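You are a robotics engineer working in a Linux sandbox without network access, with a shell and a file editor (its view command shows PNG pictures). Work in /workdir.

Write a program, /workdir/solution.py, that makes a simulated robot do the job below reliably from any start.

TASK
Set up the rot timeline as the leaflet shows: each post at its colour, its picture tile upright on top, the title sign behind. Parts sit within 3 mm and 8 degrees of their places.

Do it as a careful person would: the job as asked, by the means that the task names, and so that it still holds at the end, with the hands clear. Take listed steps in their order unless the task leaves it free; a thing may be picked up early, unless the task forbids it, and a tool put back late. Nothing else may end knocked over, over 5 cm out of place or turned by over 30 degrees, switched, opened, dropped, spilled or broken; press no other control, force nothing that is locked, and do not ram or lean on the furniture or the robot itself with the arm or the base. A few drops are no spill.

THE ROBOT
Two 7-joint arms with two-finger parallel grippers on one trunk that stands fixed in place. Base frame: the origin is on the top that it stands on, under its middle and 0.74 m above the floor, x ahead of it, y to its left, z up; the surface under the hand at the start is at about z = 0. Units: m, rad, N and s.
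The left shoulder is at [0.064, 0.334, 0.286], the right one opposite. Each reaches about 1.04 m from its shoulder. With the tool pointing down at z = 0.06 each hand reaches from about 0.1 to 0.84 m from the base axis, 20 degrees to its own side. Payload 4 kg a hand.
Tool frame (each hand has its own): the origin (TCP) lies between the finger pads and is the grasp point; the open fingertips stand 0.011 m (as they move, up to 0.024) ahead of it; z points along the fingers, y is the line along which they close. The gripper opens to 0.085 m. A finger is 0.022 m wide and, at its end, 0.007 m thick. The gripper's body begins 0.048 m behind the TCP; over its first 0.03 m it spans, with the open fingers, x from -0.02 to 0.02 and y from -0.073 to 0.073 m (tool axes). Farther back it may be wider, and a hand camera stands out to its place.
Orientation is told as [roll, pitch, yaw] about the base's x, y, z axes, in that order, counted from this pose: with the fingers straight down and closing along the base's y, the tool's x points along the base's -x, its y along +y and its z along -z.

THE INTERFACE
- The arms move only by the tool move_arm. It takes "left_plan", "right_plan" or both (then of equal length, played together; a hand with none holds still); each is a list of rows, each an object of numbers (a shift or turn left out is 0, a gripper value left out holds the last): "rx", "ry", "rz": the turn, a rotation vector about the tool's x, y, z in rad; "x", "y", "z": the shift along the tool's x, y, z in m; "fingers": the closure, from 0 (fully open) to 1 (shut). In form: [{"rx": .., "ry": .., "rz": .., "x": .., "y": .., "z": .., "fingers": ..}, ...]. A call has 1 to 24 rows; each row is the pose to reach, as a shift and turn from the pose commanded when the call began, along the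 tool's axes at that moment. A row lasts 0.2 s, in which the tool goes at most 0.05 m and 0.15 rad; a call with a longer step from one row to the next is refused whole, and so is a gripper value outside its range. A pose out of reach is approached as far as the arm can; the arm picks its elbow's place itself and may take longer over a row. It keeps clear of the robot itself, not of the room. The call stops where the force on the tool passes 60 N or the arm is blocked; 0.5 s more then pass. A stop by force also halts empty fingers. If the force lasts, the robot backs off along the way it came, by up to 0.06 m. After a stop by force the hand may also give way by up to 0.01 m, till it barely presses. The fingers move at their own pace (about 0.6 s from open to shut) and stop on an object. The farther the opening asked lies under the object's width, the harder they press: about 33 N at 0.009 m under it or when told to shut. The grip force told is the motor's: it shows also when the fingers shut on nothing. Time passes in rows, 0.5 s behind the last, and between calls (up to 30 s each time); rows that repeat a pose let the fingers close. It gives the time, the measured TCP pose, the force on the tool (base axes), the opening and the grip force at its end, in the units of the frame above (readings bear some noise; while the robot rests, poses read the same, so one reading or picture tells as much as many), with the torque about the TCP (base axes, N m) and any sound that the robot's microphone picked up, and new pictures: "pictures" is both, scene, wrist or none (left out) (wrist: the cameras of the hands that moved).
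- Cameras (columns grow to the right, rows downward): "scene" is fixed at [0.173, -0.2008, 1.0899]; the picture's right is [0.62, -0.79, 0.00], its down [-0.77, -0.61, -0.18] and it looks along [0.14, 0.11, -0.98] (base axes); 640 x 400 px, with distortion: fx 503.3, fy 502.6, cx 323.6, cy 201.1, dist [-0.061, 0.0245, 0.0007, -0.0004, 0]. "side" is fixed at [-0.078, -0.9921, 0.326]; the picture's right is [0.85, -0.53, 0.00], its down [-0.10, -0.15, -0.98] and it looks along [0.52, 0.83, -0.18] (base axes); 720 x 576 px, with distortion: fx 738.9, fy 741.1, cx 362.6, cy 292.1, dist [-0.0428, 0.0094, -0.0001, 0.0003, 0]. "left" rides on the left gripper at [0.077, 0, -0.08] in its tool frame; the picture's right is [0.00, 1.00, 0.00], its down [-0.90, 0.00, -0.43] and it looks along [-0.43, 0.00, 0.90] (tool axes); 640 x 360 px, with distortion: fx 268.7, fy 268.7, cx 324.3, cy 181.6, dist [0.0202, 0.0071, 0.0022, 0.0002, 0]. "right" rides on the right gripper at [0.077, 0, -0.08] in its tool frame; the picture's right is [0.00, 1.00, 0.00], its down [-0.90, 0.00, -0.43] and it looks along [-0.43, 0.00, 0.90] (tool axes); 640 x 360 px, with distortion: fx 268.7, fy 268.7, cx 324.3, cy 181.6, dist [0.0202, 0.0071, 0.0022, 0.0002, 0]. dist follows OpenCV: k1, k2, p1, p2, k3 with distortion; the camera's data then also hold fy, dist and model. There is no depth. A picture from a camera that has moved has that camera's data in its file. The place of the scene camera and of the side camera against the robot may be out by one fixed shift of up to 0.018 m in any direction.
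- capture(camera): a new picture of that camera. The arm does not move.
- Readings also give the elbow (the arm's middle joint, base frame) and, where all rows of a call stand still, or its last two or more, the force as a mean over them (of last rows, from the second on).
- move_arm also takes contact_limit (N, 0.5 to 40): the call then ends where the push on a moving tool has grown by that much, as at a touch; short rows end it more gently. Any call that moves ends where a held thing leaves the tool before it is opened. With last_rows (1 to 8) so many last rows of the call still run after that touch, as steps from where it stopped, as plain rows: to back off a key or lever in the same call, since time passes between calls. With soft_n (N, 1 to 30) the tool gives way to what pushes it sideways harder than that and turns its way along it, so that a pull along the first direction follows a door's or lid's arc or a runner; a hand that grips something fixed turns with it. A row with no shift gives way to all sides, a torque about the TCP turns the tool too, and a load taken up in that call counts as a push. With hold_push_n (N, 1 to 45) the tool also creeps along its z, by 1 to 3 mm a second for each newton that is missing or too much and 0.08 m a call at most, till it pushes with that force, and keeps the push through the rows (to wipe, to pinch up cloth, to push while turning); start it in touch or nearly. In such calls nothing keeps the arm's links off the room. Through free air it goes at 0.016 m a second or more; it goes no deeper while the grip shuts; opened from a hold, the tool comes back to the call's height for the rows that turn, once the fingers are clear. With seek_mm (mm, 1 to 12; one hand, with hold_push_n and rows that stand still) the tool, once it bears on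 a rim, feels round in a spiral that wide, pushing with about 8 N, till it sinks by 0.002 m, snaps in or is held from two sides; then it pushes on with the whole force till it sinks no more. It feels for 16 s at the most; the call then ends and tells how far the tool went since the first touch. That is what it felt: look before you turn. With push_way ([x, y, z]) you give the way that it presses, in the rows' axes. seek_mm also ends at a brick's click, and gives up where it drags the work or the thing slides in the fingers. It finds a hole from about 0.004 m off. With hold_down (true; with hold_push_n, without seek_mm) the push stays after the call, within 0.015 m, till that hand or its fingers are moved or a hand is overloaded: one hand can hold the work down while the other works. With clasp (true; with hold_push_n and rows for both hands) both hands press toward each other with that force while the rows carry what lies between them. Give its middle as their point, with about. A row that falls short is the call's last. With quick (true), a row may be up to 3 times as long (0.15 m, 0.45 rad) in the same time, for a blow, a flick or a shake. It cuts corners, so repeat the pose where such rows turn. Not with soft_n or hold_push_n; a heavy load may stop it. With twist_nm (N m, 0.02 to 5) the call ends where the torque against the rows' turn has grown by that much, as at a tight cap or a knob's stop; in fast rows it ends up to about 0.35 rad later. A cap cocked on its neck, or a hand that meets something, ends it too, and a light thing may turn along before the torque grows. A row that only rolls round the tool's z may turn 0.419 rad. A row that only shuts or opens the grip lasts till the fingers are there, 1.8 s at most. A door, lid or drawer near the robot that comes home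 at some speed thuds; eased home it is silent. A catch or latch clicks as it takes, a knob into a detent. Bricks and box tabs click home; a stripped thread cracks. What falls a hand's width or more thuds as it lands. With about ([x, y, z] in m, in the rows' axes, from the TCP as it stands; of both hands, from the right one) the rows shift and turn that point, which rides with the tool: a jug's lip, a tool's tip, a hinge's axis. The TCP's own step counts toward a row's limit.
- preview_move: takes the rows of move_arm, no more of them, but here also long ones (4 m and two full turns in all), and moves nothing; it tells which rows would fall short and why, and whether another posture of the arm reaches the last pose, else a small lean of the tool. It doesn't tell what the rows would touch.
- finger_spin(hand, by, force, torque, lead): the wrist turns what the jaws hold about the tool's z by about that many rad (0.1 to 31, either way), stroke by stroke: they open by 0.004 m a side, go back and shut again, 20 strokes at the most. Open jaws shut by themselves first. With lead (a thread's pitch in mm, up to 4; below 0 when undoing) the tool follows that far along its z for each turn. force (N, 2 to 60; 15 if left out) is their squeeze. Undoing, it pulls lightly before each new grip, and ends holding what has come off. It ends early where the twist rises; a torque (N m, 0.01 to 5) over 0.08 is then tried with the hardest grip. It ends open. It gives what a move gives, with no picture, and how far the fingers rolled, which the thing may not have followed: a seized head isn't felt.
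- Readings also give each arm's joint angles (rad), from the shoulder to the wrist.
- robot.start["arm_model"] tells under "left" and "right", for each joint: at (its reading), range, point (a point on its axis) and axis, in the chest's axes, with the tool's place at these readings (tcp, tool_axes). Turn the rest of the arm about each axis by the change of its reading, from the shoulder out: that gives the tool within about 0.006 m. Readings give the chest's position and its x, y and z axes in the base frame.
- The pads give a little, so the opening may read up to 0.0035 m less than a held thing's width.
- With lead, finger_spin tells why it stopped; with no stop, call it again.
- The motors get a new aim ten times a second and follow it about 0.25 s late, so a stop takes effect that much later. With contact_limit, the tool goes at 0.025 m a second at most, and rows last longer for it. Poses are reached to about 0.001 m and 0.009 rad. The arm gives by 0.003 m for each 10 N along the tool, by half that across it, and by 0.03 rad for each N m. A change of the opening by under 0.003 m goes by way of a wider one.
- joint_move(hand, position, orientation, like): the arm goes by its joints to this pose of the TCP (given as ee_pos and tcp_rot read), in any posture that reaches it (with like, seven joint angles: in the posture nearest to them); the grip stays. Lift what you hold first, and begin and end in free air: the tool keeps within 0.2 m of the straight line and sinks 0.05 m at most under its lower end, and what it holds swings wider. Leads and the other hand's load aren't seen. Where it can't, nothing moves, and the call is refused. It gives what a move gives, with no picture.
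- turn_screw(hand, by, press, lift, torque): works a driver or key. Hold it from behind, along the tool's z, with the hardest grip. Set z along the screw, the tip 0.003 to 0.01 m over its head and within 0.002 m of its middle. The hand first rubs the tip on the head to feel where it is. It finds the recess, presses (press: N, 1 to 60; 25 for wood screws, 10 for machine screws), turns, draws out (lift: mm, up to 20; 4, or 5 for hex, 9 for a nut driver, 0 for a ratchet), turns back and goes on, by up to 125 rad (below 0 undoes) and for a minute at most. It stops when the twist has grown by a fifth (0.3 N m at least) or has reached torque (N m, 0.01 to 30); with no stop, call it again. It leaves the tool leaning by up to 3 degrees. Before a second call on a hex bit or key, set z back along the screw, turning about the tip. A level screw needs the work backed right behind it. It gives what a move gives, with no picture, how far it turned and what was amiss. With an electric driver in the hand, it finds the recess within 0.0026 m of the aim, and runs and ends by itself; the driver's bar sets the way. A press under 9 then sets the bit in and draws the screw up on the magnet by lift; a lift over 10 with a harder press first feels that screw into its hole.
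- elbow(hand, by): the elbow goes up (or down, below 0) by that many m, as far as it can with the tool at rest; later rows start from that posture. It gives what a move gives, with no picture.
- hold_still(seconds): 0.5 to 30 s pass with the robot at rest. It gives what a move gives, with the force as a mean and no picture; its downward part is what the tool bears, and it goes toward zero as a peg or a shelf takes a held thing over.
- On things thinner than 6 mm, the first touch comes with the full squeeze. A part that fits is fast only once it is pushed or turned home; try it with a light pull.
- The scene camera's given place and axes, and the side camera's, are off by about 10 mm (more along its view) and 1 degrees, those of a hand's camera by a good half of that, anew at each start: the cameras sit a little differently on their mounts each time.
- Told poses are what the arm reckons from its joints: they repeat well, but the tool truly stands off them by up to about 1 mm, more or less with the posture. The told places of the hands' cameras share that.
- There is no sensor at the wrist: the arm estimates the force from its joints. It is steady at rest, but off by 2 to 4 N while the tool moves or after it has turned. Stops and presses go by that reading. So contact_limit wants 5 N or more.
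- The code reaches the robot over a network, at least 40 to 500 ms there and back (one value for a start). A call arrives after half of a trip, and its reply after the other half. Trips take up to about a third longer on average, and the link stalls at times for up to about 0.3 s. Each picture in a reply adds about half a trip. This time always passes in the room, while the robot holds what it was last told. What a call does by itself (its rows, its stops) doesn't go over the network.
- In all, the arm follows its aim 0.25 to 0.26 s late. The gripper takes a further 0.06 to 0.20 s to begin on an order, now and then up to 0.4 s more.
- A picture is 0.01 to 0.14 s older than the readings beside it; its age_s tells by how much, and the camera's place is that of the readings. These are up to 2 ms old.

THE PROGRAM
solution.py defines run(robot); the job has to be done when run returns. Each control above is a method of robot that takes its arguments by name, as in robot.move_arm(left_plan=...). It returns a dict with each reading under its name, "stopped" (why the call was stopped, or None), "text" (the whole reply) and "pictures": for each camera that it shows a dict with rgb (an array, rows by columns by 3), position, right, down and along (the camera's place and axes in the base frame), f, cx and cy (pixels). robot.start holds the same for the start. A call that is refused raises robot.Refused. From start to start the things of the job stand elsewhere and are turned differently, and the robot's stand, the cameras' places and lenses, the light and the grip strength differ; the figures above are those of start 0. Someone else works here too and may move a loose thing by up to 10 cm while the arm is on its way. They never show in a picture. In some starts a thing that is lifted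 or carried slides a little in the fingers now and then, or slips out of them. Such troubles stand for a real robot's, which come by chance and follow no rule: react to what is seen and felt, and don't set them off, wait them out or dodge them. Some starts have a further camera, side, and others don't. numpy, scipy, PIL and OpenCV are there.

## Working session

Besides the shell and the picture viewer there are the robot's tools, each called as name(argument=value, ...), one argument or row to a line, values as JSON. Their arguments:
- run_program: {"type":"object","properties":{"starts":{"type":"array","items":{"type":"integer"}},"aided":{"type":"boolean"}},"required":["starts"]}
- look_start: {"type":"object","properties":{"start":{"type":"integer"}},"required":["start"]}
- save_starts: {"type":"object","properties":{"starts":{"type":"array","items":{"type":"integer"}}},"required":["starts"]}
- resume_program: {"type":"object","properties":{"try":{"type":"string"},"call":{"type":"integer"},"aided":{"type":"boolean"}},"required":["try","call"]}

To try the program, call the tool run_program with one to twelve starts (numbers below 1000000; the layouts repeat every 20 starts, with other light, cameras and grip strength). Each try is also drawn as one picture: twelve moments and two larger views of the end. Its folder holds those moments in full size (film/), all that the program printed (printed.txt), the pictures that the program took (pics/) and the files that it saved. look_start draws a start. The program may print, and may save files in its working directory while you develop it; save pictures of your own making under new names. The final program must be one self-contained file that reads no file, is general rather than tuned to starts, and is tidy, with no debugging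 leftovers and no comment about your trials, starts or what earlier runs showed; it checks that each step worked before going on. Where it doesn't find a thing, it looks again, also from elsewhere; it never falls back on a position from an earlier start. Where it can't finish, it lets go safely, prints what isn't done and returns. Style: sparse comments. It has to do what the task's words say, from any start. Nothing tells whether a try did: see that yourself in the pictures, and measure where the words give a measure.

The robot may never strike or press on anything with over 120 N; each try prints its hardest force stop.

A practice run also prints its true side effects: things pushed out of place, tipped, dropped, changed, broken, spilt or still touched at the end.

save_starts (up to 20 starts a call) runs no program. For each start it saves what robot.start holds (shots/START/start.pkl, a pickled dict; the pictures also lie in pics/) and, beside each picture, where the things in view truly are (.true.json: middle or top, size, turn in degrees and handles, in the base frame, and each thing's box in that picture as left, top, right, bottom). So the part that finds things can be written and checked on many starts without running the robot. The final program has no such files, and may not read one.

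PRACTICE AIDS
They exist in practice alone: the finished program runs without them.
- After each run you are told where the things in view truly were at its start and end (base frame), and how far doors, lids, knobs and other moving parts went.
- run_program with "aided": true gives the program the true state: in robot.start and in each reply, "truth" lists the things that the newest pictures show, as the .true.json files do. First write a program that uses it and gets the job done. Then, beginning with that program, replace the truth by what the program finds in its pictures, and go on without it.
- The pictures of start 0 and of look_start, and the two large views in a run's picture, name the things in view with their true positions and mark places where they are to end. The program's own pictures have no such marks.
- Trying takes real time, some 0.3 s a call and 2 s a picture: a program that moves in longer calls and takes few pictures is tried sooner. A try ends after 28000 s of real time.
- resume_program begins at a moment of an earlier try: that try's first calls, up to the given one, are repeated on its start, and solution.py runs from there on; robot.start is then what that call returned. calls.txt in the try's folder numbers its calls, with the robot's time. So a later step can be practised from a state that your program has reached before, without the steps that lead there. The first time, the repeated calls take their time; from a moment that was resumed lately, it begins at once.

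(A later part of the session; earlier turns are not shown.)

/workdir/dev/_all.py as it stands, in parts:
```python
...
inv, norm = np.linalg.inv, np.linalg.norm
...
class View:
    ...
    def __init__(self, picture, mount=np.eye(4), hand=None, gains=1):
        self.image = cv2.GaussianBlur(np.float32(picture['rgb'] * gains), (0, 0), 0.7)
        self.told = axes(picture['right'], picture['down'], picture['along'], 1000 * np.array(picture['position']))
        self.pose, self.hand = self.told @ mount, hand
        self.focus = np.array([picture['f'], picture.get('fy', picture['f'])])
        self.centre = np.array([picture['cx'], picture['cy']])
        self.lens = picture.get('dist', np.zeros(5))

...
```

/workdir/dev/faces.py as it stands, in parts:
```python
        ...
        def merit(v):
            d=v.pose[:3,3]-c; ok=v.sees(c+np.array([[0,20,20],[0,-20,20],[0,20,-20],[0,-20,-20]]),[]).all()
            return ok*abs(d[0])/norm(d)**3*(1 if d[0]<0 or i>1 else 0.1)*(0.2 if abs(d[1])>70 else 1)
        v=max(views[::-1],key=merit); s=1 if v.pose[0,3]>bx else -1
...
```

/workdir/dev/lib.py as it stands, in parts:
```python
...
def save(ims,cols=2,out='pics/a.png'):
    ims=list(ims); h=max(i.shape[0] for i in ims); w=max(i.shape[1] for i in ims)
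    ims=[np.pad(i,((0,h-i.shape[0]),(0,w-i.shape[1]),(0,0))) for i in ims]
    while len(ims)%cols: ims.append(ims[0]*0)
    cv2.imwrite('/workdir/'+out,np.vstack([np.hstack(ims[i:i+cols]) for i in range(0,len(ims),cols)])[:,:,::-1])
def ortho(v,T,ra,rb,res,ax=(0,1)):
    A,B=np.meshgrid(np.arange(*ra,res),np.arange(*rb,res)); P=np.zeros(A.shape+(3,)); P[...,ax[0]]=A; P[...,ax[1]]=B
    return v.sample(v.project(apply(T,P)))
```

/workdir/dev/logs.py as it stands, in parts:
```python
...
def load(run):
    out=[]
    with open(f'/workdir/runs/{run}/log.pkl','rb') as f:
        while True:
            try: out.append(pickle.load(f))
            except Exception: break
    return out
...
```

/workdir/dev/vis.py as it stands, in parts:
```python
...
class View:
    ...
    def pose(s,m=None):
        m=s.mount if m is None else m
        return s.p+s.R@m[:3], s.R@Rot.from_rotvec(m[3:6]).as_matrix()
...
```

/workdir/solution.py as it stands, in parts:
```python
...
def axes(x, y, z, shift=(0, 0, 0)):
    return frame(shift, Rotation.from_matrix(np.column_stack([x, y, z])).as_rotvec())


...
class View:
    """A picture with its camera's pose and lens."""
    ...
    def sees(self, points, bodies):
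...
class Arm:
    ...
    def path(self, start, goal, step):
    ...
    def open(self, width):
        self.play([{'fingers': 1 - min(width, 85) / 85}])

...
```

View /workdir/pics/a.png

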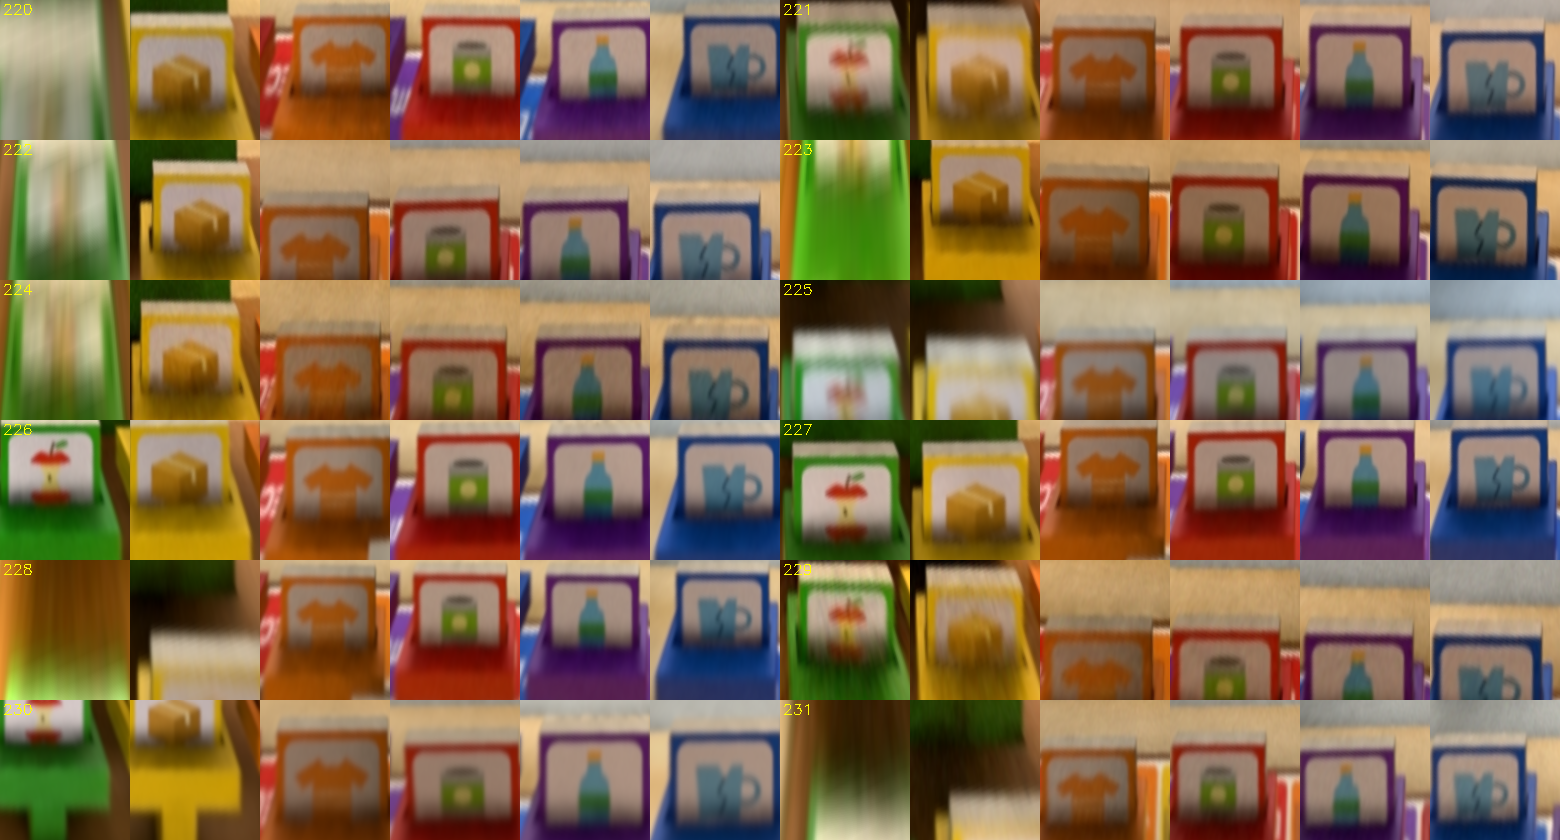

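run_program(
  starts=[232,233,234,235,236,237,238,239,242,243,247,250],
)

```text
start 232: the program ran to its end; ended at 621 s after 475 calls; force stops 0; side effects: none; picture: runs/031_start232/film.png
truly, at the start (base frame, m): green post middle [0.285, 0.285, 0.035], turned -90.0 degrees; apple core tile middle [0.365, -0.305, 0.034], turned -90.0 degrees; yellow post middle [0.285, 0.225, 0.042], turned -90.0 degrees; carton tile middle [0.285, -0.245, 0.034], turned -90.0 degrees; orange post middle [0.285, 0.345, 0.049], turned -90.0 degrees; shirt tile middle [0.365, -0.365, 0.034], turned -90.0 degrees; red post middle [0.365, 0.225, 0.056], turned -90.0 degrees; tin can tile middle [0.285, -0.305, 0.034], turned -90.0 degrees; purple post middle [0.365, 0.345, 0.063], turned -90.0 degrees; bottle tile middle [0.365, -0.245, 0.034], turned -90.0 degrees; blue post middle [0.365, 0.285, 0.07], turned -90.0 degrees; cracked cup tile middle [0.285, -0.365, 0.034], turned -90.0 degrees; title sign middle [0.437, -0.305, 0.08], turned -90.0 degrees; timeline leaflet middle [0.583, 0.027, 0.133], turned -90.0 degrees; timeline board middle [0.31, -0.01, 0.014], turned -90.0 degrees; timeline base middle [0.24, -0.01, 0.019], turned -90.0 degrees
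truly, at the end (base frame, m): green post middle [0.24, 0.131, 0.04], turned -90.0 degrees; apple core tile middle [0.239, 0.131, 0.074], turned -90.0 degrees; yellow post middle [0.24, 0.074, 0.047], turned -90.0 degrees; carton tile middle [0.239, 0.075, 0.088], turned -90.0 degrees; orange post middle [0.24, 0.018, 0.054], turned -90.0 degrees; shirt tile middle [0.24, 0.019, 0.102], turned -90.0 degrees; red post middle [0.24, -0.038, 0.061], turned -90.0 degrees; tin can tile middle [0.239, -0.038, 0.116], turned -90.0 degrees; purple post middle [0.24, -0.094, 0.068], turned -90.0 degrees; bottle tile middle [0.239, -0.093, 0.13], turned -90.0 degrees; blue post middle [0.24, -0.149, 0.075], turned -90.0 degrees; cracked cup tile middle [0.24, -0.149, 0.144], turned -90.0 degrees; title sign middle [0.273, 0.096, 0.084], turned -90.0 degrees; orange t-shirt middle [0.254, 0.557, 0.03], its own corners (two of the hem, then the upper outer ends) [[0.286, 0.568, 0.009], [0.26, 0.575, 0.001], [0.196, 0.643, 0.001], [0.281, 0.457, 0.002]], the middle of its top edge [0.21, 0.54, 0.002], 22% lying open; red napkin middle [0.284, -0.55, 0.012], its own corners [[0.316, -0.576, 0.001], [0.272, -0.624, 0.021], [0.232, -0.586, 0.012], [0.36, -0.469, 0.001]], 33% lying open
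the timeline is set up

start 233: the program ran to its end; ended at 636 s after 464 calls; force stops 0; side effects: none; picture: runs/031_start233/film.png
truly, at the start (base frame, m): green post middle [0.285, 0.285, 0.035], turned -90.0 degrees; apple core tile middle [0.365, -0.305, 0.034], turned -90.0 degrees; yellow post middle [0.285, 0.225, 0.042], turned -90.0 degrees; carton tile middle [0.285, -0.245, 0.034], turned -90.0 degrees; orange post middle [0.285, 0.345, 0.049], turned -90.0 degrees; shirt tile middle [0.365, -0.365, 0.034], turned -90.0 degrees; red post middle [0.365, 0.225, 0.056], turned -90.0 degrees; tin can tile middle [0.285, -0.305, 0.034], turned -90.0 degrees; purple post middle [0.365, 0.345, 0.063], turned -90.0 degrees; bottle tile middle [0.365, -0.245, 0.034], turned -90.0 degrees; blue post middle [0.365, 0.285, 0.07], turned -90.0 degrees; cracked cup tile middle [0.285, -0.365, 0.034], turned -90.0 degrees; title sign middle [0.437, -0.305, 0.08], turned -90.0 degrees; timeline leaflet middle [0.578, 0.02, 0.133], turned -89.0 degrees; timeline board middle [0.31, -0.01, 0.014], turned -90.0 degrees; timeline base middle [0.24, -0.01, 0.019], turned -90.0 degrees
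truly, at the end (base frame, m): green post middle [0.241, 0.13, 0.04], turned -90.0 degrees; apple core tile middle [0.24, 0.13, 0.074], turned -90.0 degrees; yellow post middle [0.24, 0.074, 0.047], turned -90.0 degrees; carton tile middle [0.24, 0.075, 0.088], turned -90.0 degrees; orange post middle [0.24, 0.018, 0.054], turned -90.0 degrees; shirt tile middle [0.24, 0.018, 0.102], turned -90.0 degrees; red post middle [0.24, -0.038, 0.061], turned -90.0 degrees; tin can tile middle [0.241, -0.038, 0.116], turned -90.0 degrees; purple post middle [0.24, -0.094, 0.068], turned -90.0 degrees; bottle tile middle [0.24, -0.094, 0.13], turned -90.0 degrees; blue post middle [0.241, -0.15, 0.075], turned -90.0 degrees; cracked cup tile middle [0.241, -0.149, 0.144], turned -90.0 degrees; title sign middle [0.273, 0.095, 0.084], turned -90.0 degrees; orange t-shirt middle [0.254, 0.557, 0.03], its own corners (two of the hem, then the upper outer ends) [[0.286, 0.568, 0.009], [0.26, 0.575, 0.001], [0.196, 0.643, 0.001], [0.281, 0.457, 0.002]], the middle of its top edge [0.21, 0.54, 0.002], 22% lying open; red napkin middle [0.284, -0.55, 0.012], its own corners [[0.316, -0.576, 0.001], [0.272, -0.624, 0.021], [0.232, -0.586, 0.012], [0.36, -0.469, 0.001]], 33% lying open
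the timeline is set up

start 234: the program ran to its end; ended at 706 s after 451 calls; force stops 0; side effects: none; picture: runs/031_start234/film.png
truly, at the start (base frame, m): green post middle [0.335, 0.285, 0.035], turned -90.0 degrees; apple core tile middle [0.415, -0.305, 0.034], turned -90.0 degrees; yellow post middle [0.335, 0.225, 0.042], turned -90.0 degrees; carton tile middle [0.335, -0.245, 0.034], turned -90.0 degrees; orange post middle [0.335, 0.345, 0.049], turned -90.0 degrees; shirt tile middle [0.415, -0.365, 0.034], turned -90.0 degrees; red post middle [0.415, 0.225, 0.056], turned -90.0 degrees; tin can tile middle [0.335, -0.305, 0.034], turned -90.0 degrees; purple post middle [0.415, 0.345, 0.063], turned -90.0 degrees; bottle tile middle [0.415, -0.245, 0.034], turned -90.0 degrees; blue post middle [0.415, 0.285, 0.07], turned -90.0 degrees; cracked cup tile middle [0.335, -0.365, 0.034], turned -90.0 degrees; title sign middle [0.487, -0.305, 0.08], turned -90.0 degrees; timeline base middle [0.29, -0.01, 0.019], turned -90.0 degrees; timeline board middle [0.36, -0.01, 0.014], turned -90.0 degrees; timeline leaflet middle [0.628, 0.014, 0.133], turned -89.0 degrees
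truly, at the end (base frame, m): green post middle [0.291, 0.13, 0.04], turned -90.0 degrees; apple core tile middle [0.29, 0.13, 0.074], turned -90.0 degrees; yellow post middle [0.291, 0.074, 0.047], turned -90.0 degrees; carton tile middle [0.29, 0.075, 0.088], turned -90.0 degrees; orange post middle [0.291, 0.018, 0.054], turned -90.0 degrees; shirt tile middle [0.291, 0.018, 0.102], turned -90.0 degrees; red post middle [0.291, -0.038, 0.061], turned -90.0 degrees; tin can tile middle [0.29, -0.038, 0.116], turned -89.0 degrees; purple post middle [0.29, -0.094, 0.068], turned -90.0 degrees; bottle tile middle [0.29, -0.094, 0.13], turned -90.0 degrees; blue post middle [0.29, -0.15, 0.075], turned -90.0 degrees; cracked cup tile middle [0.291, -0.149, 0.144], turned -90.0 degrees; title sign middle [0.325, 0.095, 0.084], turned -90.0 degrees; orange t-shirt middle [0.304, 0.557, 0.03], its own corners (two of the hem, then the upper outer ends) [[0.336, 0.568, 0.009], [0.31, 0.575, 0.001], [0.246, 0.643, 0.001], [0.331, 0.457, 0.002]], the middle of its top edge [0.26, 0.54, 0.002], 22% lying open; red napkin middle [0.334, -0.55, 0.012], its own corners [[0.365, -0.577, 0.001], [0.321, -0.624, 0.021], [0.282, -0.586, 0.012], [0.409, -0.47, 0.001]], 33% lying open
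the timeline is set up

start 235: the program ran to its end; ended at 859 s after 590 calls; force stops 0; side effects: none; picture: runs/031_start235/film.png
truly, at the start (base frame, m): green post middle [0.335, 0.185, 0.035], turned -90.0 degrees; apple core tile middle [0.415, -0.405, 0.034], turned -90.0 degrees; yellow post middle [0.335, 0.125, 0.042], turned -90.0 degrees; carton tile middle [0.335, -0.345, 0.034], turned -90.0 degrees; orange post middle [0.335, 0.245, 0.049], turned -90.0 degrees; shirt tile middle [0.415, -0.465, 0.034], turned -90.0 degrees; red post middle [0.415, 0.125, 0.056], turned -90.0 degrees; tin can tile middle [0.335, -0.405, 0.034], turned -90.0 degrees; purple post middle [0.415, 0.245, 0.063], turned -90.0 degrees; bottle tile middle [0.415, -0.345, 0.034], turned -90.0 degrees; blue post middle [0.415, 0.185, 0.07], turned -90.0 degrees; cracked cup tile middle [0.335, -0.465, 0.034], turned -90.0 degrees; title sign middle [0.487, -0.405, 0.08], turned -90.0 degrees; timeline leaflet middle [0.625, -0.11, 0.133], turned -90.0 degrees; timeline board middle [0.36, -0.11, 0.014], turned -90.0 degrees; red napkin middle [0.334, -0.65, 0.012], its own corners [[0.366, -0.676, 0.001], [0.322, -0.724, 0.021], [0.282, -0.686, 0.012], [0.41, -0.569, 0.001]], 33% lying open
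truly, at the end (base frame, m): green post middle [0.291, 0.03, 0.04], turned -90.0 degrees; apple core tile middle [0.291, 0.03, 0.074], turned -90.0 degrees; yellow post middle [0.291, -0.025, 0.047], turned -90.0 degrees; carton tile middle [0.291, -0.025, 0.088], turned -90.0 degrees; orange post middle [0.291, -0.082, 0.054], turned -90.0 degrees; shirt tile middle [0.291, -0.081, 0.102], turned -90.0 degrees; red post middle [0.291, -0.138, 0.061], turned -90.0 degrees; tin can tile middle [0.291, -0.137, 0.116], turned -90.0 degrees; purple post middle [0.291, -0.194, 0.068], turned -90.0 degrees; bottle tile middle [0.291, -0.193, 0.13], turned -90.0 degrees; blue post middle [0.291, -0.25, 0.075], turned -90.0 degrees; cracked cup tile middle [0.291, -0.249, 0.144], turned -89.0 degrees; title sign middle [0.323, -0.005, 0.084], turned -90.0 degrees; orange t-shirt middle [0.304, 0.457, 0.03], its own corners (two of the hem, then the upper outer ends) [[0.336, 0.468, 0.009], [0.31, 0.475, 0.001], [0.246, 0.543, 0.001], [0.331, 0.357, 0.002]], the middle of its top edge [0.26, 0.44, 0.002], 22% lying open; red napkin middle [0.334, -0.65, 0.012], its own corners [[0.366, -0.676, 0.001], [0.322, -0.724, 0.021], [0.282, -0.686, 0.012], [0.41, -0.569, 0.001]], 33% lying open
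the timeline is set up

start 236: the program ran to its end; ended at 698 s after 491 calls; force stops 0; side effects: none; picture: runs/031_start236/film.png
truly, at the start (base frame, m): green post middle [0.285, 0.285, 0.035], turned -90.0 degrees; apple core tile middle [0.365, -0.305, 0.034], turned -90.0 degrees; yellow post middle [0.285, 0.225, 0.042], turned -90.0 degrees; carton tile middle [0.285, -0.245, 0.034], turned -90.0 degrees; orange post middle [0.285, 0.345, 0.049], turned -90.0 degrees; shirt tile middle [0.365, -0.365, 0.034], turned -90.0 degrees; red post middle [0.365, 0.225, 0.056], turned -90.0 degrees; tin can tile middle [0.285, -0.305, 0.034], turned -90.0 degrees; purple post middle [0.365, 0.345, 0.063], turned -90.0 degrees; bottle tile middle [0.365, -0.245, 0.034], turned -90.0 degrees; blue post middle [0.365, 0.285, 0.07], turned -90.0 degrees; cracked cup tile middle [0.285, -0.365, 0.034], turned -90.0 degrees; title sign middle [0.437, -0.305, 0.08], turned -90.0 degrees; timeline leaflet middle [0.585, 0.004, 0.133], turned -91.0 degrees; timeline board middle [0.31, -0.01, 0.014], turned -90.0 degrees; timeline base middle [0.24, -0.01, 0.019], turned -90.0 degrees
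truly, at the end (base frame, m): green post middle [0.24, 0.13, 0.04], turned -90.0 degrees; apple core tile middle [0.24, 0.131, 0.074], turned -90.0 degrees; yellow post middle [0.24, 0.074, 0.047], turned -90.0 degrees; carton tile middle [0.24, 0.074, 0.088], turned -90.0 degrees; orange post middle [0.24, 0.018, 0.054], turned -90.0 degrees; shirt tile middle [0.24, 0.018, 0.102], turned -90.0 degrees; red post middle [0.24, -0.038, 0.061], turned -90.0 degrees; tin can tile middle [0.239, -0.038, 0.116], turned -90.0 degrees; purple post middle [0.24, -0.094, 0.068], turned -90.0 degrees; bottle tile middle [0.24, -0.094, 0.13], turned -90.0 degrees; blue post middle [0.24, -0.15, 0.075], turned -89.0 degrees; cracked cup tile middle [0.24, -0.15, 0.144], turned -90.0 degrees; title sign middle [0.273, 0.095, 0.084], turned -90.0 degrees; orange t-shirt middle [0.254, 0.557, 0.03], its own corners (two of the hem, then the upper outer ends) [[0.286, 0.568, 0.009], [0.26, 0.575, 0.001], [0.196, 0.643, 0.001], [0.281, 0.457, 0.002]], the middle of its top edge [0.21, 0.54, 0.002], 22% lying open; red napkin middle [0.284, -0.55, 0.012], its own corners [[0.315, -0.577, 0.001], [0.271, -0.624, 0.021], [0.232, -0.586, 0.012], [0.359, -0.47, 0.001]], 33% lying open
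the timeline is set up

start 237: the program ran to its end; ended at 654 s after 468 calls; force stops 0; side effects: none; picture: runs/031_start237/film.png
truly, at the start (base frame, m): green post middle [0.335, 0.235, 0.035], turned -90.0 degrees; apple core tile middle [0.415, -0.355, 0.034], turned -90.0 degrees; yellow post middle [0.335, 0.175, 0.042], turned -90.0 degrees; carton tile middle [0.335, -0.295, 0.034], turned -90.0 degrees; orange post middle [0.335, 0.295, 0.049], turned -90.0 degrees; shirt tile middle [0.415, -0.415, 0.034], turned -90.0 degrees; red post middle [0.415, 0.175, 0.056], turned -90.0 degrees; tin can tile middle [0.335, -0.355, 0.034], turned -90.0 degrees; purple post middle [0.415, 0.295, 0.063], turned -90.0 degrees; bottle tile middle [0.415, -0.295, 0.034], turned -90.0 degrees; blue post middle [0.415, 0.235, 0.07], turned -90.0 degrees; cracked cup tile middle [0.335, -0.415, 0.034], turned -90.0 degrees; title sign middle [0.487, -0.355, 0.08], turned -90.0 degrees; timeline leaflet middle [0.625, -0.06, 0.133], turned -90.0 degrees; timeline board middle [0.36, -0.06, 0.014], turned -90.0 degrees; timeline base middle [0.29, -0.06, 0.019], turned -90.0 degrees
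truly, at the end (base frame, m): green post middle [0.291, 0.08, 0.04], turned -90.0 degrees; apple core tile middle [0.291, 0.08, 0.074], turned -90.0 degrees; yellow post middle [0.29, 0.024, 0.047], turned -90.0 degrees; carton tile middle [0.29, 0.024, 0.088], turned -90.0 degrees; orange post middle [0.29, -0.032, 0.054], turned -91.0 degrees; shirt tile middle [0.29, -0.031, 0.102], turned -91.0 degrees; red post middle [0.29, -0.088, 0.061], turned -90.0 degrees; tin can tile middle [0.29, -0.087, 0.116], turned -90.0 degrees; purple post middle [0.29, -0.144, 0.068], turned -90.0 degrees; bottle tile middle [0.29, -0.144, 0.13], turned -90.0 degrees; blue post middle [0.29, -0.2, 0.075], turned -90.0 degrees; cracked cup tile middle [0.291, -0.199, 0.144], turned -90.0 degrees; title sign middle [0.323, 0.045, 0.084], turned -90.0 degrees; orange t-shirt middle [0.304, 0.507, 0.03], its own corners (two of the hem, then the upper outer ends) [[0.336, 0.518, 0.009], [0.31, 0.525, 0.001], [0.246, 0.593, 0.001], [0.331, 0.407, 0.002]], the middle of its top edge [0.26, 0.49, 0.002], 22% lying open; red napkin middle [0.334, -0.6, 0.012], its own corners [[0.366, -0.626, 0.001], [0.322, -0.674, 0.021], [0.282, -0.636, 0.012], [0.41, -0.519, 0.001]], 33% lying open
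the timeline is set up

start 238: the program ran to its end; ended at 663 s after 462 calls; force stops 0; side effects: none; picture: runs/031_start238/film.png
truly, at the start (base frame, m): green post middle [0.335, 0.235, 0.035], turned -90.0 degrees; apple core tile middle [0.415, -0.355, 0.034], turned -90.0 degrees; yellow post middle [0.335, 0.175, 0.042], turned -90.0 degrees; carton tile middle [0.335, -0.295, 0.034], turned -90.0 degrees; orange post middle [0.335, 0.295, 0.049], turned -90.0 degrees; shirt tile middle [0.415, -0.415, 0.034], turned -90.0 degrees; red post middle [0.415, 0.175, 0.056], turned -90.0 degrees; tin can tile middle [0.335, -0.355, 0.034], turned -90.0 degrees; purple post middle [0.415, 0.295, 0.063], turned -90.0 degrees; bottle tile middle [0.415, -0.295, 0.034], turned -90.0 degrees; blue post middle [0.415, 0.235, 0.07], turned -90.0 degrees; cracked cup tile middle [0.335, -0.415, 0.034], turned -90.0 degrees; title sign middle [0.487, -0.355, 0.08], turned -90.0 degrees; timeline leaflet middle [0.625, -0.06, 0.133], turned -90.0 degrees; timeline base middle [0.29, -0.06, 0.019], turned -90.0 degrees; timeline board middle [0.36, -0.06, 0.014], turned -90.0 degrees
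truly, at the end (base frame, m): green post middle [0.29, 0.08, 0.04], turned -90.0 degrees; apple core tile middle [0.291, 0.08, 0.074], turned -90.0 degrees; yellow post middle [0.29, 0.024, 0.047], turned -90.0 degrees; carton tile middle [0.29, 0.024, 0.088], turned -90.0 degrees; orange post middle [0.29, -0.032, 0.054], turned -90.0 degrees; shirt tile middle [0.29, -0.032, 0.102], turned -90.0 degrees; red post middle [0.29, -0.088, 0.061], turned -90.0 degrees; tin can tile middle [0.29, -0.088, 0.116], turned -90.0 degrees; purple post middle [0.29, -0.144, 0.068], turned -90.0 degrees; bottle tile middle [0.29, -0.144, 0.13], turned -90.0 degrees; blue post middle [0.29, -0.2, 0.075], turned -90.0 degrees; cracked cup tile middle [0.29, -0.2, 0.144], turned -90.0 degrees; title sign middle [0.324, 0.045, 0.084], turned -90.0 degrees; orange t-shirt middle [0.304, 0.507, 0.03], its own corners (two of the hem, then the upper outer ends) [[0.336, 0.518, 0.009], [0.31, 0.525, 0.001], [0.246, 0.593, 0.001], [0.331, 0.407, 0.002]], the middle of its top edge [0.26, 0.49, 0.002], 22% lying open; red napkin middle [0.334, -0.6, 0.012], its own corners [[0.365, -0.627, 0.001], [0.321, -0.674, 0.021], [0.282, -0.636, 0.012], [0.409, -0.52, 0.001]], 33% lying open
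the timeline is set up

start 239: the program ran to its end; ended at 602 s after 450 calls; force stops 0; side effects: none; picture: runs/031_start239/film.png
truly, at the start (base frame, m): green post middle [0.335, 0.235, 0.035], turned -90.0 degrees; apple core tile middle [0.415, -0.355, 0.034], turned -90.0 degrees; yellow post middle [0.335, 0.175, 0.042], turned -90.0 degrees; carton tile middle [0.335, -0.295, 0.034], turned -90.0 degrees; orange post middle [0.335, 0.295, 0.049], turned -90.0 degrees; shirt tile middle [0.415, -0.415, 0.034], turned -90.0 degrees; red post middle [0.415, 0.175, 0.056], turned -90.0 degrees; tin can tile middle [0.335, -0.355, 0.034], turned -90.0 degrees; purple post middle [0.415, 0.295, 0.063], turned -90.0 degrees; bottle tile middle [0.415, -0.295, 0.034], turned -90.0 degrees; blue post middle [0.415, 0.235, 0.07], turned -90.0 degrees; cracked cup tile middle [0.335, -0.415, 0.034], turned -90.0 degrees; title sign middle [0.487, -0.355, 0.08], turned -90.0 degrees; timeline leaflet middle [0.625, -0.06, 0.133], turned -90.0 degrees; timeline board middle [0.36, -0.06, 0.014], turned -90.0 degrees; timeline base middle [0.29, -0.06, 0.019], turned -90.0 degrees
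truly, at the end (base frame, m): green post middle [0.29, 0.08, 0.04], turned -90.0 degrees; apple core tile middle [0.29, 0.081, 0.074], turned -90.0 degrees; yellow post middle [0.29, 0.024, 0.047], turned -90.0 degrees; carton tile middle [0.29, 0.024, 0.088], turned -90.0 degrees; orange post middle [0.29, -0.032, 0.054], turned -90.0 degrees; shirt tile middle [0.29, -0.032, 0.102], turned -90.0 degrees; red post middle [0.29, -0.088, 0.061], turned -90.0 degrees; tin can tile middle [0.29, -0.089, 0.116], turned -90.0 degrees; purple post middle [0.29, -0.144, 0.068], turned -90.0 degrees; bottle tile middle [0.29, -0.144, 0.13], turned -90.0 degrees; blue post middle [0.29, -0.2, 0.075], turned -90.0 degrees; cracked cup tile middle [0.291, -0.199, 0.144], turned -90.0 degrees; title sign middle [0.323, 0.045, 0.084], turned -90.0 degrees; orange t-shirt middle [0.304, 0.507, 0.03], its own corners (two of the hem, then the upper outer ends) [[0.336, 0.518, 0.009], [0.31, 0.525, 0.001], [0.246, 0.593, 0.001], [0.331, 0.407, 0.002]], the middle of its top edge [0.26, 0.49, 0.002], 22% lying open; red napkin middle [0.334, -0.6, 0.012], its own corners [[0.366, -0.626, 0.001], [0.322, -0.674, 0.021], [0.282, -0.636, 0.012], [0.41, -0.519, 0.001]], 33% lying open
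the timeline is set up

start 242: the program ran to its end; ended at 594 s after 450 calls; force stops 0; side effects: none; picture: runs/031_start242/film.png
truly, at the start (base frame, m): green post middle [0.335, 0.385, 0.035], turned -90.0 degrees; apple core tile middle [0.415, -0.205, 0.034], turned -90.0 degrees; yellow post middle [0.335, 0.325, 0.042], turned -90.0 degrees; carton tile middle [0.335, -0.145, 0.034], turned -90.0 degrees; orange post middle [0.335, 0.445, 0.049], turned -90.0 degrees; shirt tile middle [0.415, -0.265, 0.034], turned -90.0 degrees; red post middle [0.415, 0.325, 0.056], turned -90.0 degrees; tin can tile middle [0.335, -0.205, 0.034], turned -90.0 degrees; purple post middle [0.415, 0.445, 0.063], turned -90.0 degrees; bottle tile middle [0.415, -0.145, 0.034], turned -90.0 degrees; blue post middle [0.415, 0.385, 0.07], turned -90.0 degrees; cracked cup tile middle [0.335, -0.265, 0.034], turned -90.0 degrees; title sign middle [0.487, -0.205, 0.08], turned -90.0 degrees; timeline leaflet middle [0.625, 0.09, 0.133], turned -90.0 degrees; timeline board middle [0.36, 0.09, 0.014], turned -90.0 degrees; timeline base middle [0.29, 0.09, 0.019], turned -90.0 degrees
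truly, at the end (base frame, m): green post middle [0.29, 0.23, 0.04], turned -90.0 degrees; apple core tile middle [0.29, 0.231, 0.074], turned -90.0 degrees; yellow post middle [0.29, 0.174, 0.047], turned -90.0 degrees; carton tile middle [0.29, 0.174, 0.088], turned -90.0 degrees; orange post middle [0.29, 0.118, 0.054], turned -90.0 degrees; shirt tile middle [0.29, 0.118, 0.102], turned -90.0 degrees; red post middle [0.289, 0.062, 0.061], turned -90.0 degrees; tin can tile middle [0.29, 0.063, 0.116], turned -90.0 degrees; purple post middle [0.29, 0.006, 0.068], turned -90.0 degrees; bottle tile middle [0.289, 0.006, 0.13], turned -90.0 degrees; blue post middle [0.29, -0.049, 0.075], turned -90.0 degrees; cracked cup tile middle [0.29, -0.049, 0.144], turned -90.0 degrees; title sign middle [0.323, 0.195, 0.084], turned -90.0 degrees; orange t-shirt middle [0.304, 0.657, 0.03], its own corners (two of the hem, then the upper outer ends) [[0.336, 0.668, 0.009], [0.31, 0.675, 0.001], [0.245, 0.743, 0.001], [0.331, 0.557, 0.002]], the middle of its top edge [0.26, 0.64, 0.002], 22% lying open; red napkin middle [0.334, -0.45, 0.012], its own corners [[0.366, -0.476, 0.001], [0.322, -0.524, 0.021], [0.282, -0.486, 0.012], [0.41, -0.369, 0.001]], 33% lying open
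the timeline is set up

start 243: the program ran to its end; ended at 828 s after 592 calls; force stops 0; side effects: none; picture: runs/031_start243/film.png
truly, at the start (base frame, m): green post middle [0.335, 0.385, 0.035], turned -90.0 degrees; apple core tile middle [0.415, -0.205, 0.034], turned -90.0 degrees; yellow post middle [0.335, 0.325, 0.042], turned -90.0 degrees; carton tile middle [0.335, -0.145, 0.034], turned -90.0 degrees; orange post middle [0.335, 0.445, 0.049], turned -90.0 degrees; shirt tile middle [0.415, -0.265, 0.034], turned -90.0 degrees; red post middle [0.415, 0.325, 0.056], turned -90.0 degrees; tin can tile middle [0.335, -0.205, 0.034], turned -90.0 degrees; purple post middle [0.415, 0.445, 0.063], turned -90.0 degrees; bottle tile middle [0.415, -0.145, 0.034], turned -90.0 degrees; blue post middle [0.415, 0.385, 0.07], turned -90.0 degrees; cracked cup tile middle [0.335, -0.265, 0.034], turned -90.0 degrees; title sign middle [0.487, -0.205, 0.08], turned -90.0 degrees; timeline leaflet middle [0.628, 0.074, 0.133], turned -90.0 degrees; timeline board middle [0.36, 0.09, 0.014], turned -90.0 degrees; timeline base middle [0.29, 0.09, 0.019], turned -90.0 degrees
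truly, at the end (base frame, m): green post middle [0.29, 0.23, 0.04], turned -90.0 degrees; apple core tile middle [0.289, 0.231, 0.074], turned -89.0 degrees; yellow post middle [0.29, 0.174, 0.047], turned -90.0 degrees; carton tile middle [0.29, 0.174, 0.088], turned -90.0 degrees; orange post middle [0.29, 0.118, 0.054], turned -90.0 degrees; shirt tile middle [0.291, 0.118, 0.102], turned -90.0 degrees; red post middle [0.29, 0.062, 0.061], turned -90.0 degrees; tin can tile middle [0.29, 0.062, 0.116], turned -90.0 degrees; purple post middle [0.29, 0.006, 0.068], turned -89.0 degrees; bottle tile middle [0.29, 0.006, 0.13], turned -89.0 degrees; blue post middle [0.29, -0.05, 0.075], turned -90.0 degrees; cracked cup tile middle [0.29, -0.05, 0.144], turned -90.0 degrees; title sign middle [0.323, 0.196, 0.084], turned -90.0 degrees; orange t-shirt middle [0.304, 0.657, 0.03], its own corners (two of the hem, then the upper outer ends) [[0.336, 0.668, 0.009], [0.31, 0.675, 0.001], [0.245, 0.743, 0.001], [0.331, 0.557, 0.002]], the middle of its top edge [0.26, 0.64, 0.002], 22% lying open; red napkin middle [0.334, -0.45, 0.012], its own corners [[0.366, -0.476, 0.001], [0.322, -0.524, 0.021], [0.282, -0.486, 0.012], [0.41, -0.369, 0.001]], 33% lying open
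the blue post slipped out
the green tile slipped out
the green tile slipped out
the timeline is set up

start 247: the program ran to its end; ended at 755 s after 468 calls; force stops 0; side effects: none; picture: runs/031_start247/film.png
truly, at the start (base frame, m): green post middle [0.335, 0.235, 0.035], turned -90.0 degrees; apple core tile middle [0.415, -0.355, 0.034], turned -90.0 degrees; yellow post middle [0.335, 0.175, 0.042], turned -90.0 degrees; carton tile middle [0.335, -0.295, 0.034], turned -90.0 degrees; orange post middle [0.335, 0.295, 0.049], turned -90.0 degrees; shirt tile middle [0.415, -0.415, 0.034], turned -90.0 degrees; red post middle [0.415, 0.175, 0.056], turned -90.0 degrees; tin can tile middle [0.335, -0.355, 0.034], turned -90.0 degrees; purple post middle [0.415, 0.295, 0.063], turned -90.0 degrees; bottle tile middle [0.415, -0.295, 0.034], turned -90.0 degrees; blue post middle [0.415, 0.235, 0.07], turned -90.0 degrees; cracked cup tile middle [0.335, -0.415, 0.034], turned -90.0 degrees; title sign middle [0.487, -0.355, 0.08], turned -90.0 degrees; timeline leaflet middle [0.632, -0.056, 0.133], turned -90.0 degrees; red napkin middle [0.334, -0.6, 0.012], its own corners [[0.366, -0.626, 0.001], [0.322, -0.674, 0.021], [0.282, -0.636, 0.012], [0.41, -0.519, 0.001]], 33% lying open; timeline board middle [0.36, -0.06, 0.014], turned -90.0 degrees
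truly, at the end (base frame, m): green post middle [0.29, 0.08, 0.04], turned -90.0 degrees; apple core tile middle [0.29, 0.08, 0.074], turned -90.0 degrees; yellow post middle [0.29, 0.024, 0.047], turned -90.0 degrees; carton tile middle [0.29, 0.024, 0.088], turned -90.0 degrees; orange post middle [0.29, -0.031, 0.054], turned -90.0 degrees; shirt tile middle [0.291, -0.031, 0.102], turned -90.0 degrees; red post middle [0.29, -0.088, 0.061], turned -90.0 degrees; tin can tile middle [0.29, -0.088, 0.116], turned -90.0 degrees; purple post middle [0.29, -0.144, 0.068], turned -90.0 degrees; bottle tile middle [0.29, -0.144, 0.13], turned -90.0 degrees; blue post middle [0.29, -0.2, 0.075], turned -90.0 degrees; cracked cup tile middle [0.291, -0.2, 0.144], turned -90.0 degrees; title sign middle [0.323, 0.045, 0.084], turned -90.0 degrees; orange t-shirt middle [0.304, 0.507, 0.03], its own corners (two of the hem, then the upper outer ends) [[0.336, 0.518, 0.009], [0.31, 0.525, 0.001], [0.246, 0.593, 0.001], [0.331, 0.407, 0.002]], the middle of its top edge [0.26, 0.49, 0.002], 22% lying open; red napkin middle [0.334, -0.6, 0.012], its own corners [[0.366, -0.626, 0.001], [0.322, -0.674, 0.021], [0.282, -0.636, 0.012], [0.41, -0.519, 0.001]], 33% lying open
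the timeline is set up

start 250: the program ran to its end; ended at 775 s after 563 calls; force stops 0; side effects: none; picture: runs/031_start250/film.png
truly, at the start (base frame, m): green post middle [0.335, 0.335, 0.035], turned -90.0 degrees; apple core tile middle [0.415, -0.255, 0.034], turned -90.0 degrees; yellow post middle [0.335, 0.275, 0.042], turned -90.0 degrees; carton tile middle [0.335, -0.195, 0.034], turned -90.0 degrees; orange post middle [0.335, 0.395, 0.049], turned -90.0 degrees; shirt tile middle [0.415, -0.315, 0.034], turned -90.0 degrees; red post middle [0.415, 0.275, 0.056], turned -90.0 degrees; tin can tile middle [0.335, -0.255, 0.034], turned -90.0 degrees; purple post middle [0.415, 0.395, 0.063], turned -90.0 degrees; bottle tile middle [0.415, -0.195, 0.034], turned -90.0 degrees; blue post middle [0.415, 0.335, 0.07], turned -90.0 degrees; cracked cup tile middle [0.335, -0.315, 0.034], turned -90.0 degrees; title sign middle [0.487, -0.255, 0.08], turned -90.0 degrees; timeline leaflet middle [0.635, 0.013, 0.133], turned -91.0 degrees; timeline board middle [0.36, 0.04, 0.014], turned -90.0 degrees; timeline base middle [0.29, 0.04, 0.019], turned -90.0 degrees
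truly, at the end (base frame, m): green post middle [0.29, 0.18, 0.04], turned -90.0 degrees; apple core tile middle [0.29, 0.179, 0.074], turned -90.0 degrees; yellow post middle [0.29, 0.124, 0.047], turned -89.0 degrees; carton tile middle [0.29, 0.125, 0.088], turned -89.0 degrees; orange post middle [0.29, 0.068, 0.054], turned -90.0 degrees; shirt tile middle [0.29, 0.069, 0.102], turned -90.0 degrees; red post middle [0.29, 0.012, 0.061], turned -90.0 degrees; tin can tile middle [0.29, 0.011, 0.116], turned -90.0 degrees; purple post middle [0.29, -0.044, 0.068], turned -90.0 degrees; bottle tile middle [0.29, -0.043, 0.13], turned -90.0 degrees; blue post middle [0.29, -0.1, 0.075], turned -90.0 degrees; cracked cup tile middle [0.29, -0.099, 0.144], turned -89.0 degrees; title sign middle [0.325, 0.145, 0.084], turned -90.0 degrees; orange t-shirt middle [0.304, 0.607, 0.03], its own corners (two of the hem, then the upper outer ends) [[0.336, 0.618, 0.009], [0.31, 0.625, 0.001], [0.246, 0.693, 0.001], [0.331, 0.507, 0.002]], the middle of its top edge [0.26, 0.59, 0.002], 22% lying open; red napkin middle [0.334, -0.5, 0.012], its own corners [[0.365, -0.527, 0.001], [0.321, -0.574, 0.021], [0.282, -0.536, 0.012], [0.409, -0.42, 0.001]], 33% lying open
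the red tile slipped out
the red tile slipped out
the timeline is set up
```

```bash
cd /workdir/dev; sed -i 's/\[-9:\]/[-14:]/; s/(1 if d\[0\]<0 or i>1 else 0.1)/(1 if d[0]<0 or i>1 else 0.5)/' faces.py; python3 faces.py ../runs/031_start*
```

```text
(no output)
```

View /workdir/pics/a.png

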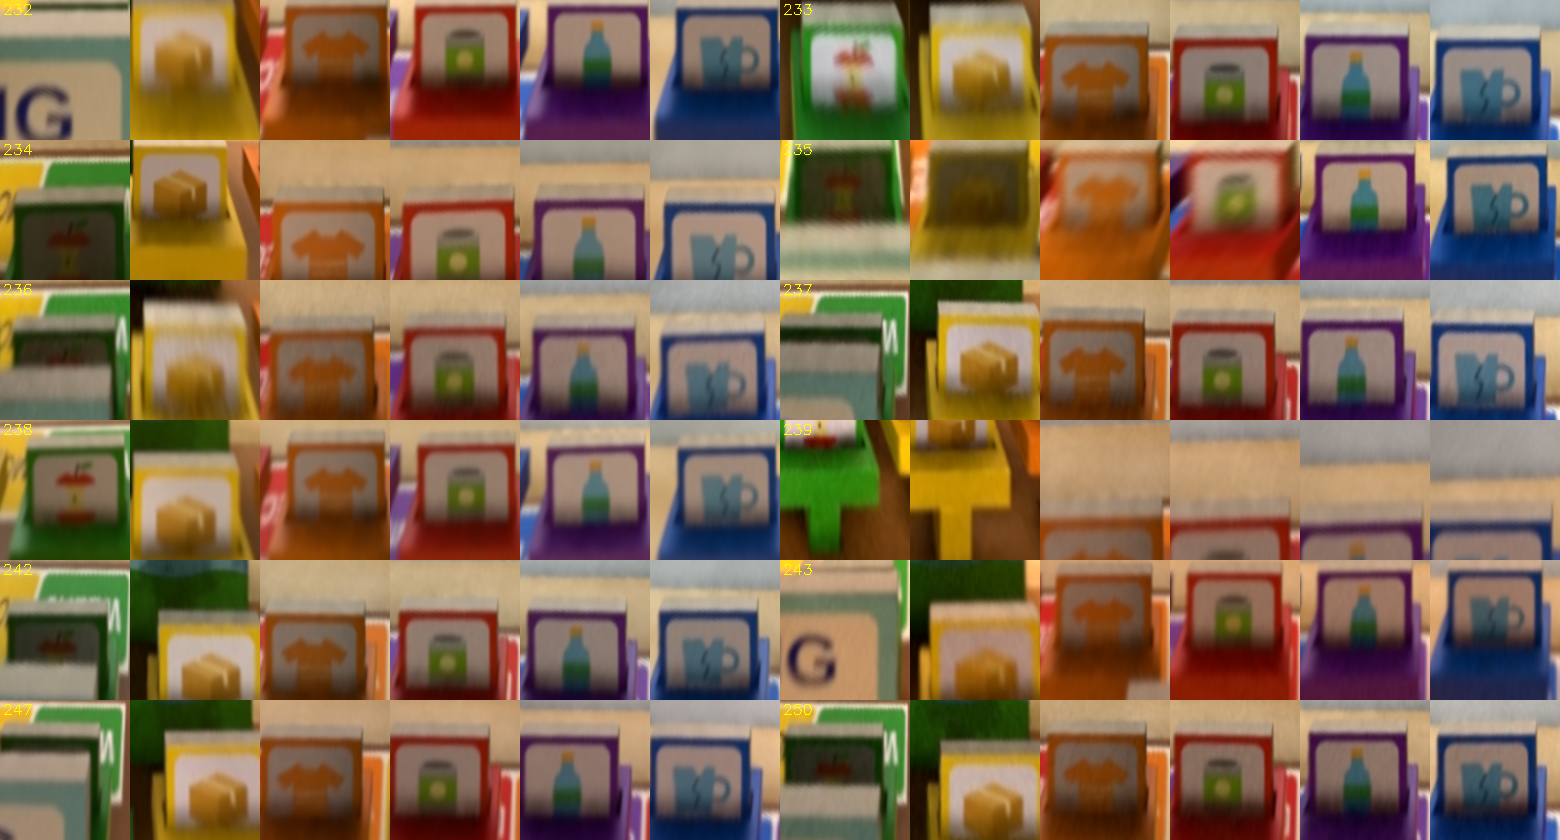

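View /workdir/runs/031_start235/film.png

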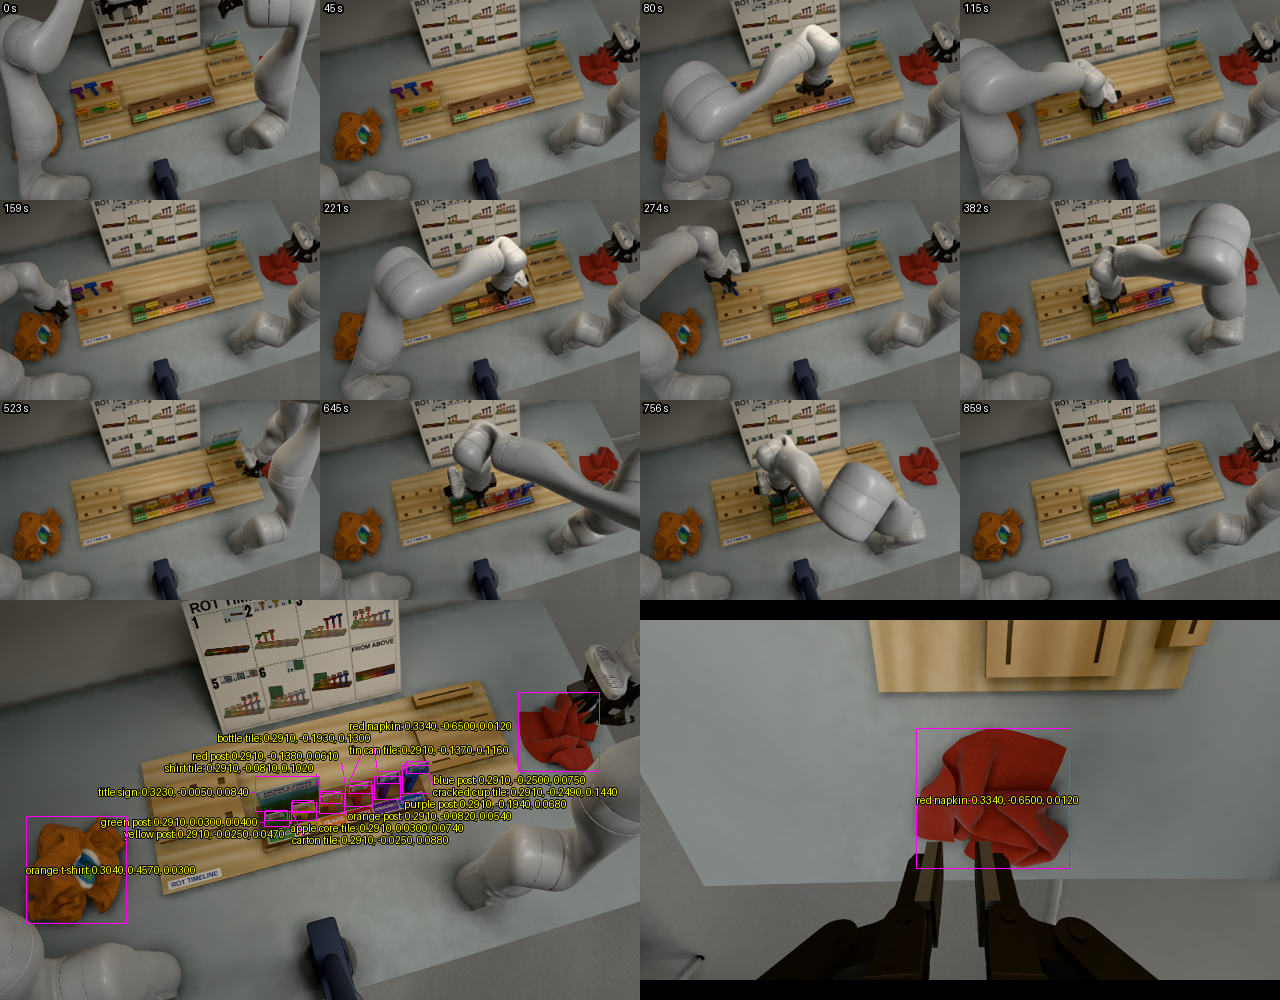

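```bash
cd /workdir/dev; python3 - <<'E'
from lib import *
import json
fs=sorted(glob.glob('../runs/031_start243/pics/*_right.json'),key=lambda f:int(os.path.basename(f).split('_')[0]))[-10:]
c=np.array([290,230,74]); ims=[]
for f in fs:
    j=json.load(open(f)); j['rgb']=cv2.imread(f[:-5]+'.png')[:,:,::-1].copy(); v=View(j)
    if v.sees(c[None].astype(float),[])[0] and v.pose[0,3]<280:
        ims.append(np.clip(ortho(v,axes([0,-1,0],[0,0,-1],[1,0,0],c),(-36,36),(-40,45),0.4),0,255).astype(np.uint8))
save(ims,len(ims))
E
cd ..; cat src/*.py | cmp - solution.py && cmp solution.py runs/031_start250/solution.py && echo same
```

```text
same
```

View /workdir/pics/a.png

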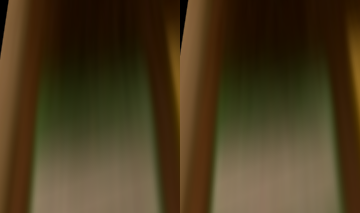

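```bash
cd /workdir/dev; python3 - <<'E'
from lib import *
import json
fs=sorted(glob.glob('../runs/031_start243/pics/*_right.json'),key=lambda f:int(os.path.basename(f).split('_')[0]))
c=np.array([290,230,74.]); ims=[]
for f in fs:
    j=json.load(open(f)); p=1000*np.array(j['position']); d=p-c
    if abs(d[0])>40 and norm(d)<220 and abs(d[1])<90:
        j['rgb']=cv2.imread(f[:-5]+'.png')[:,:,::-1].copy(); v=View(j); s=np.sign(d[0])
        if not v.sees(c[None],[])[0]: continue
        im=np.clip(1.3*ortho(v,axes([0,s,0],[0,0,-1],np.cross([0,s,0],[0,0,-1]),c),(-30,30),(-34,36),0.4),0,255).astype(np.uint8).copy()
        cv2.putText(im,os.path.basename(f)[:3],(2,14),0,0.5,(255,255,0),1); ims.append(im)
save(ims[-7:],min(7,len(ims)))
E
```

```text
(no output)
```

View /workdir/pics/a.png

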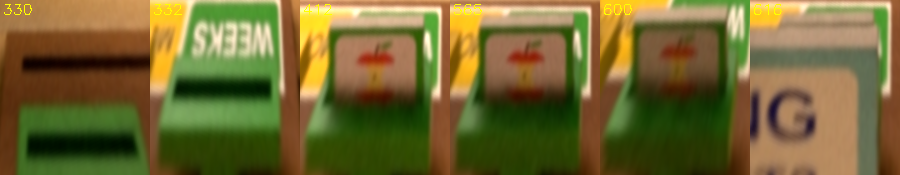

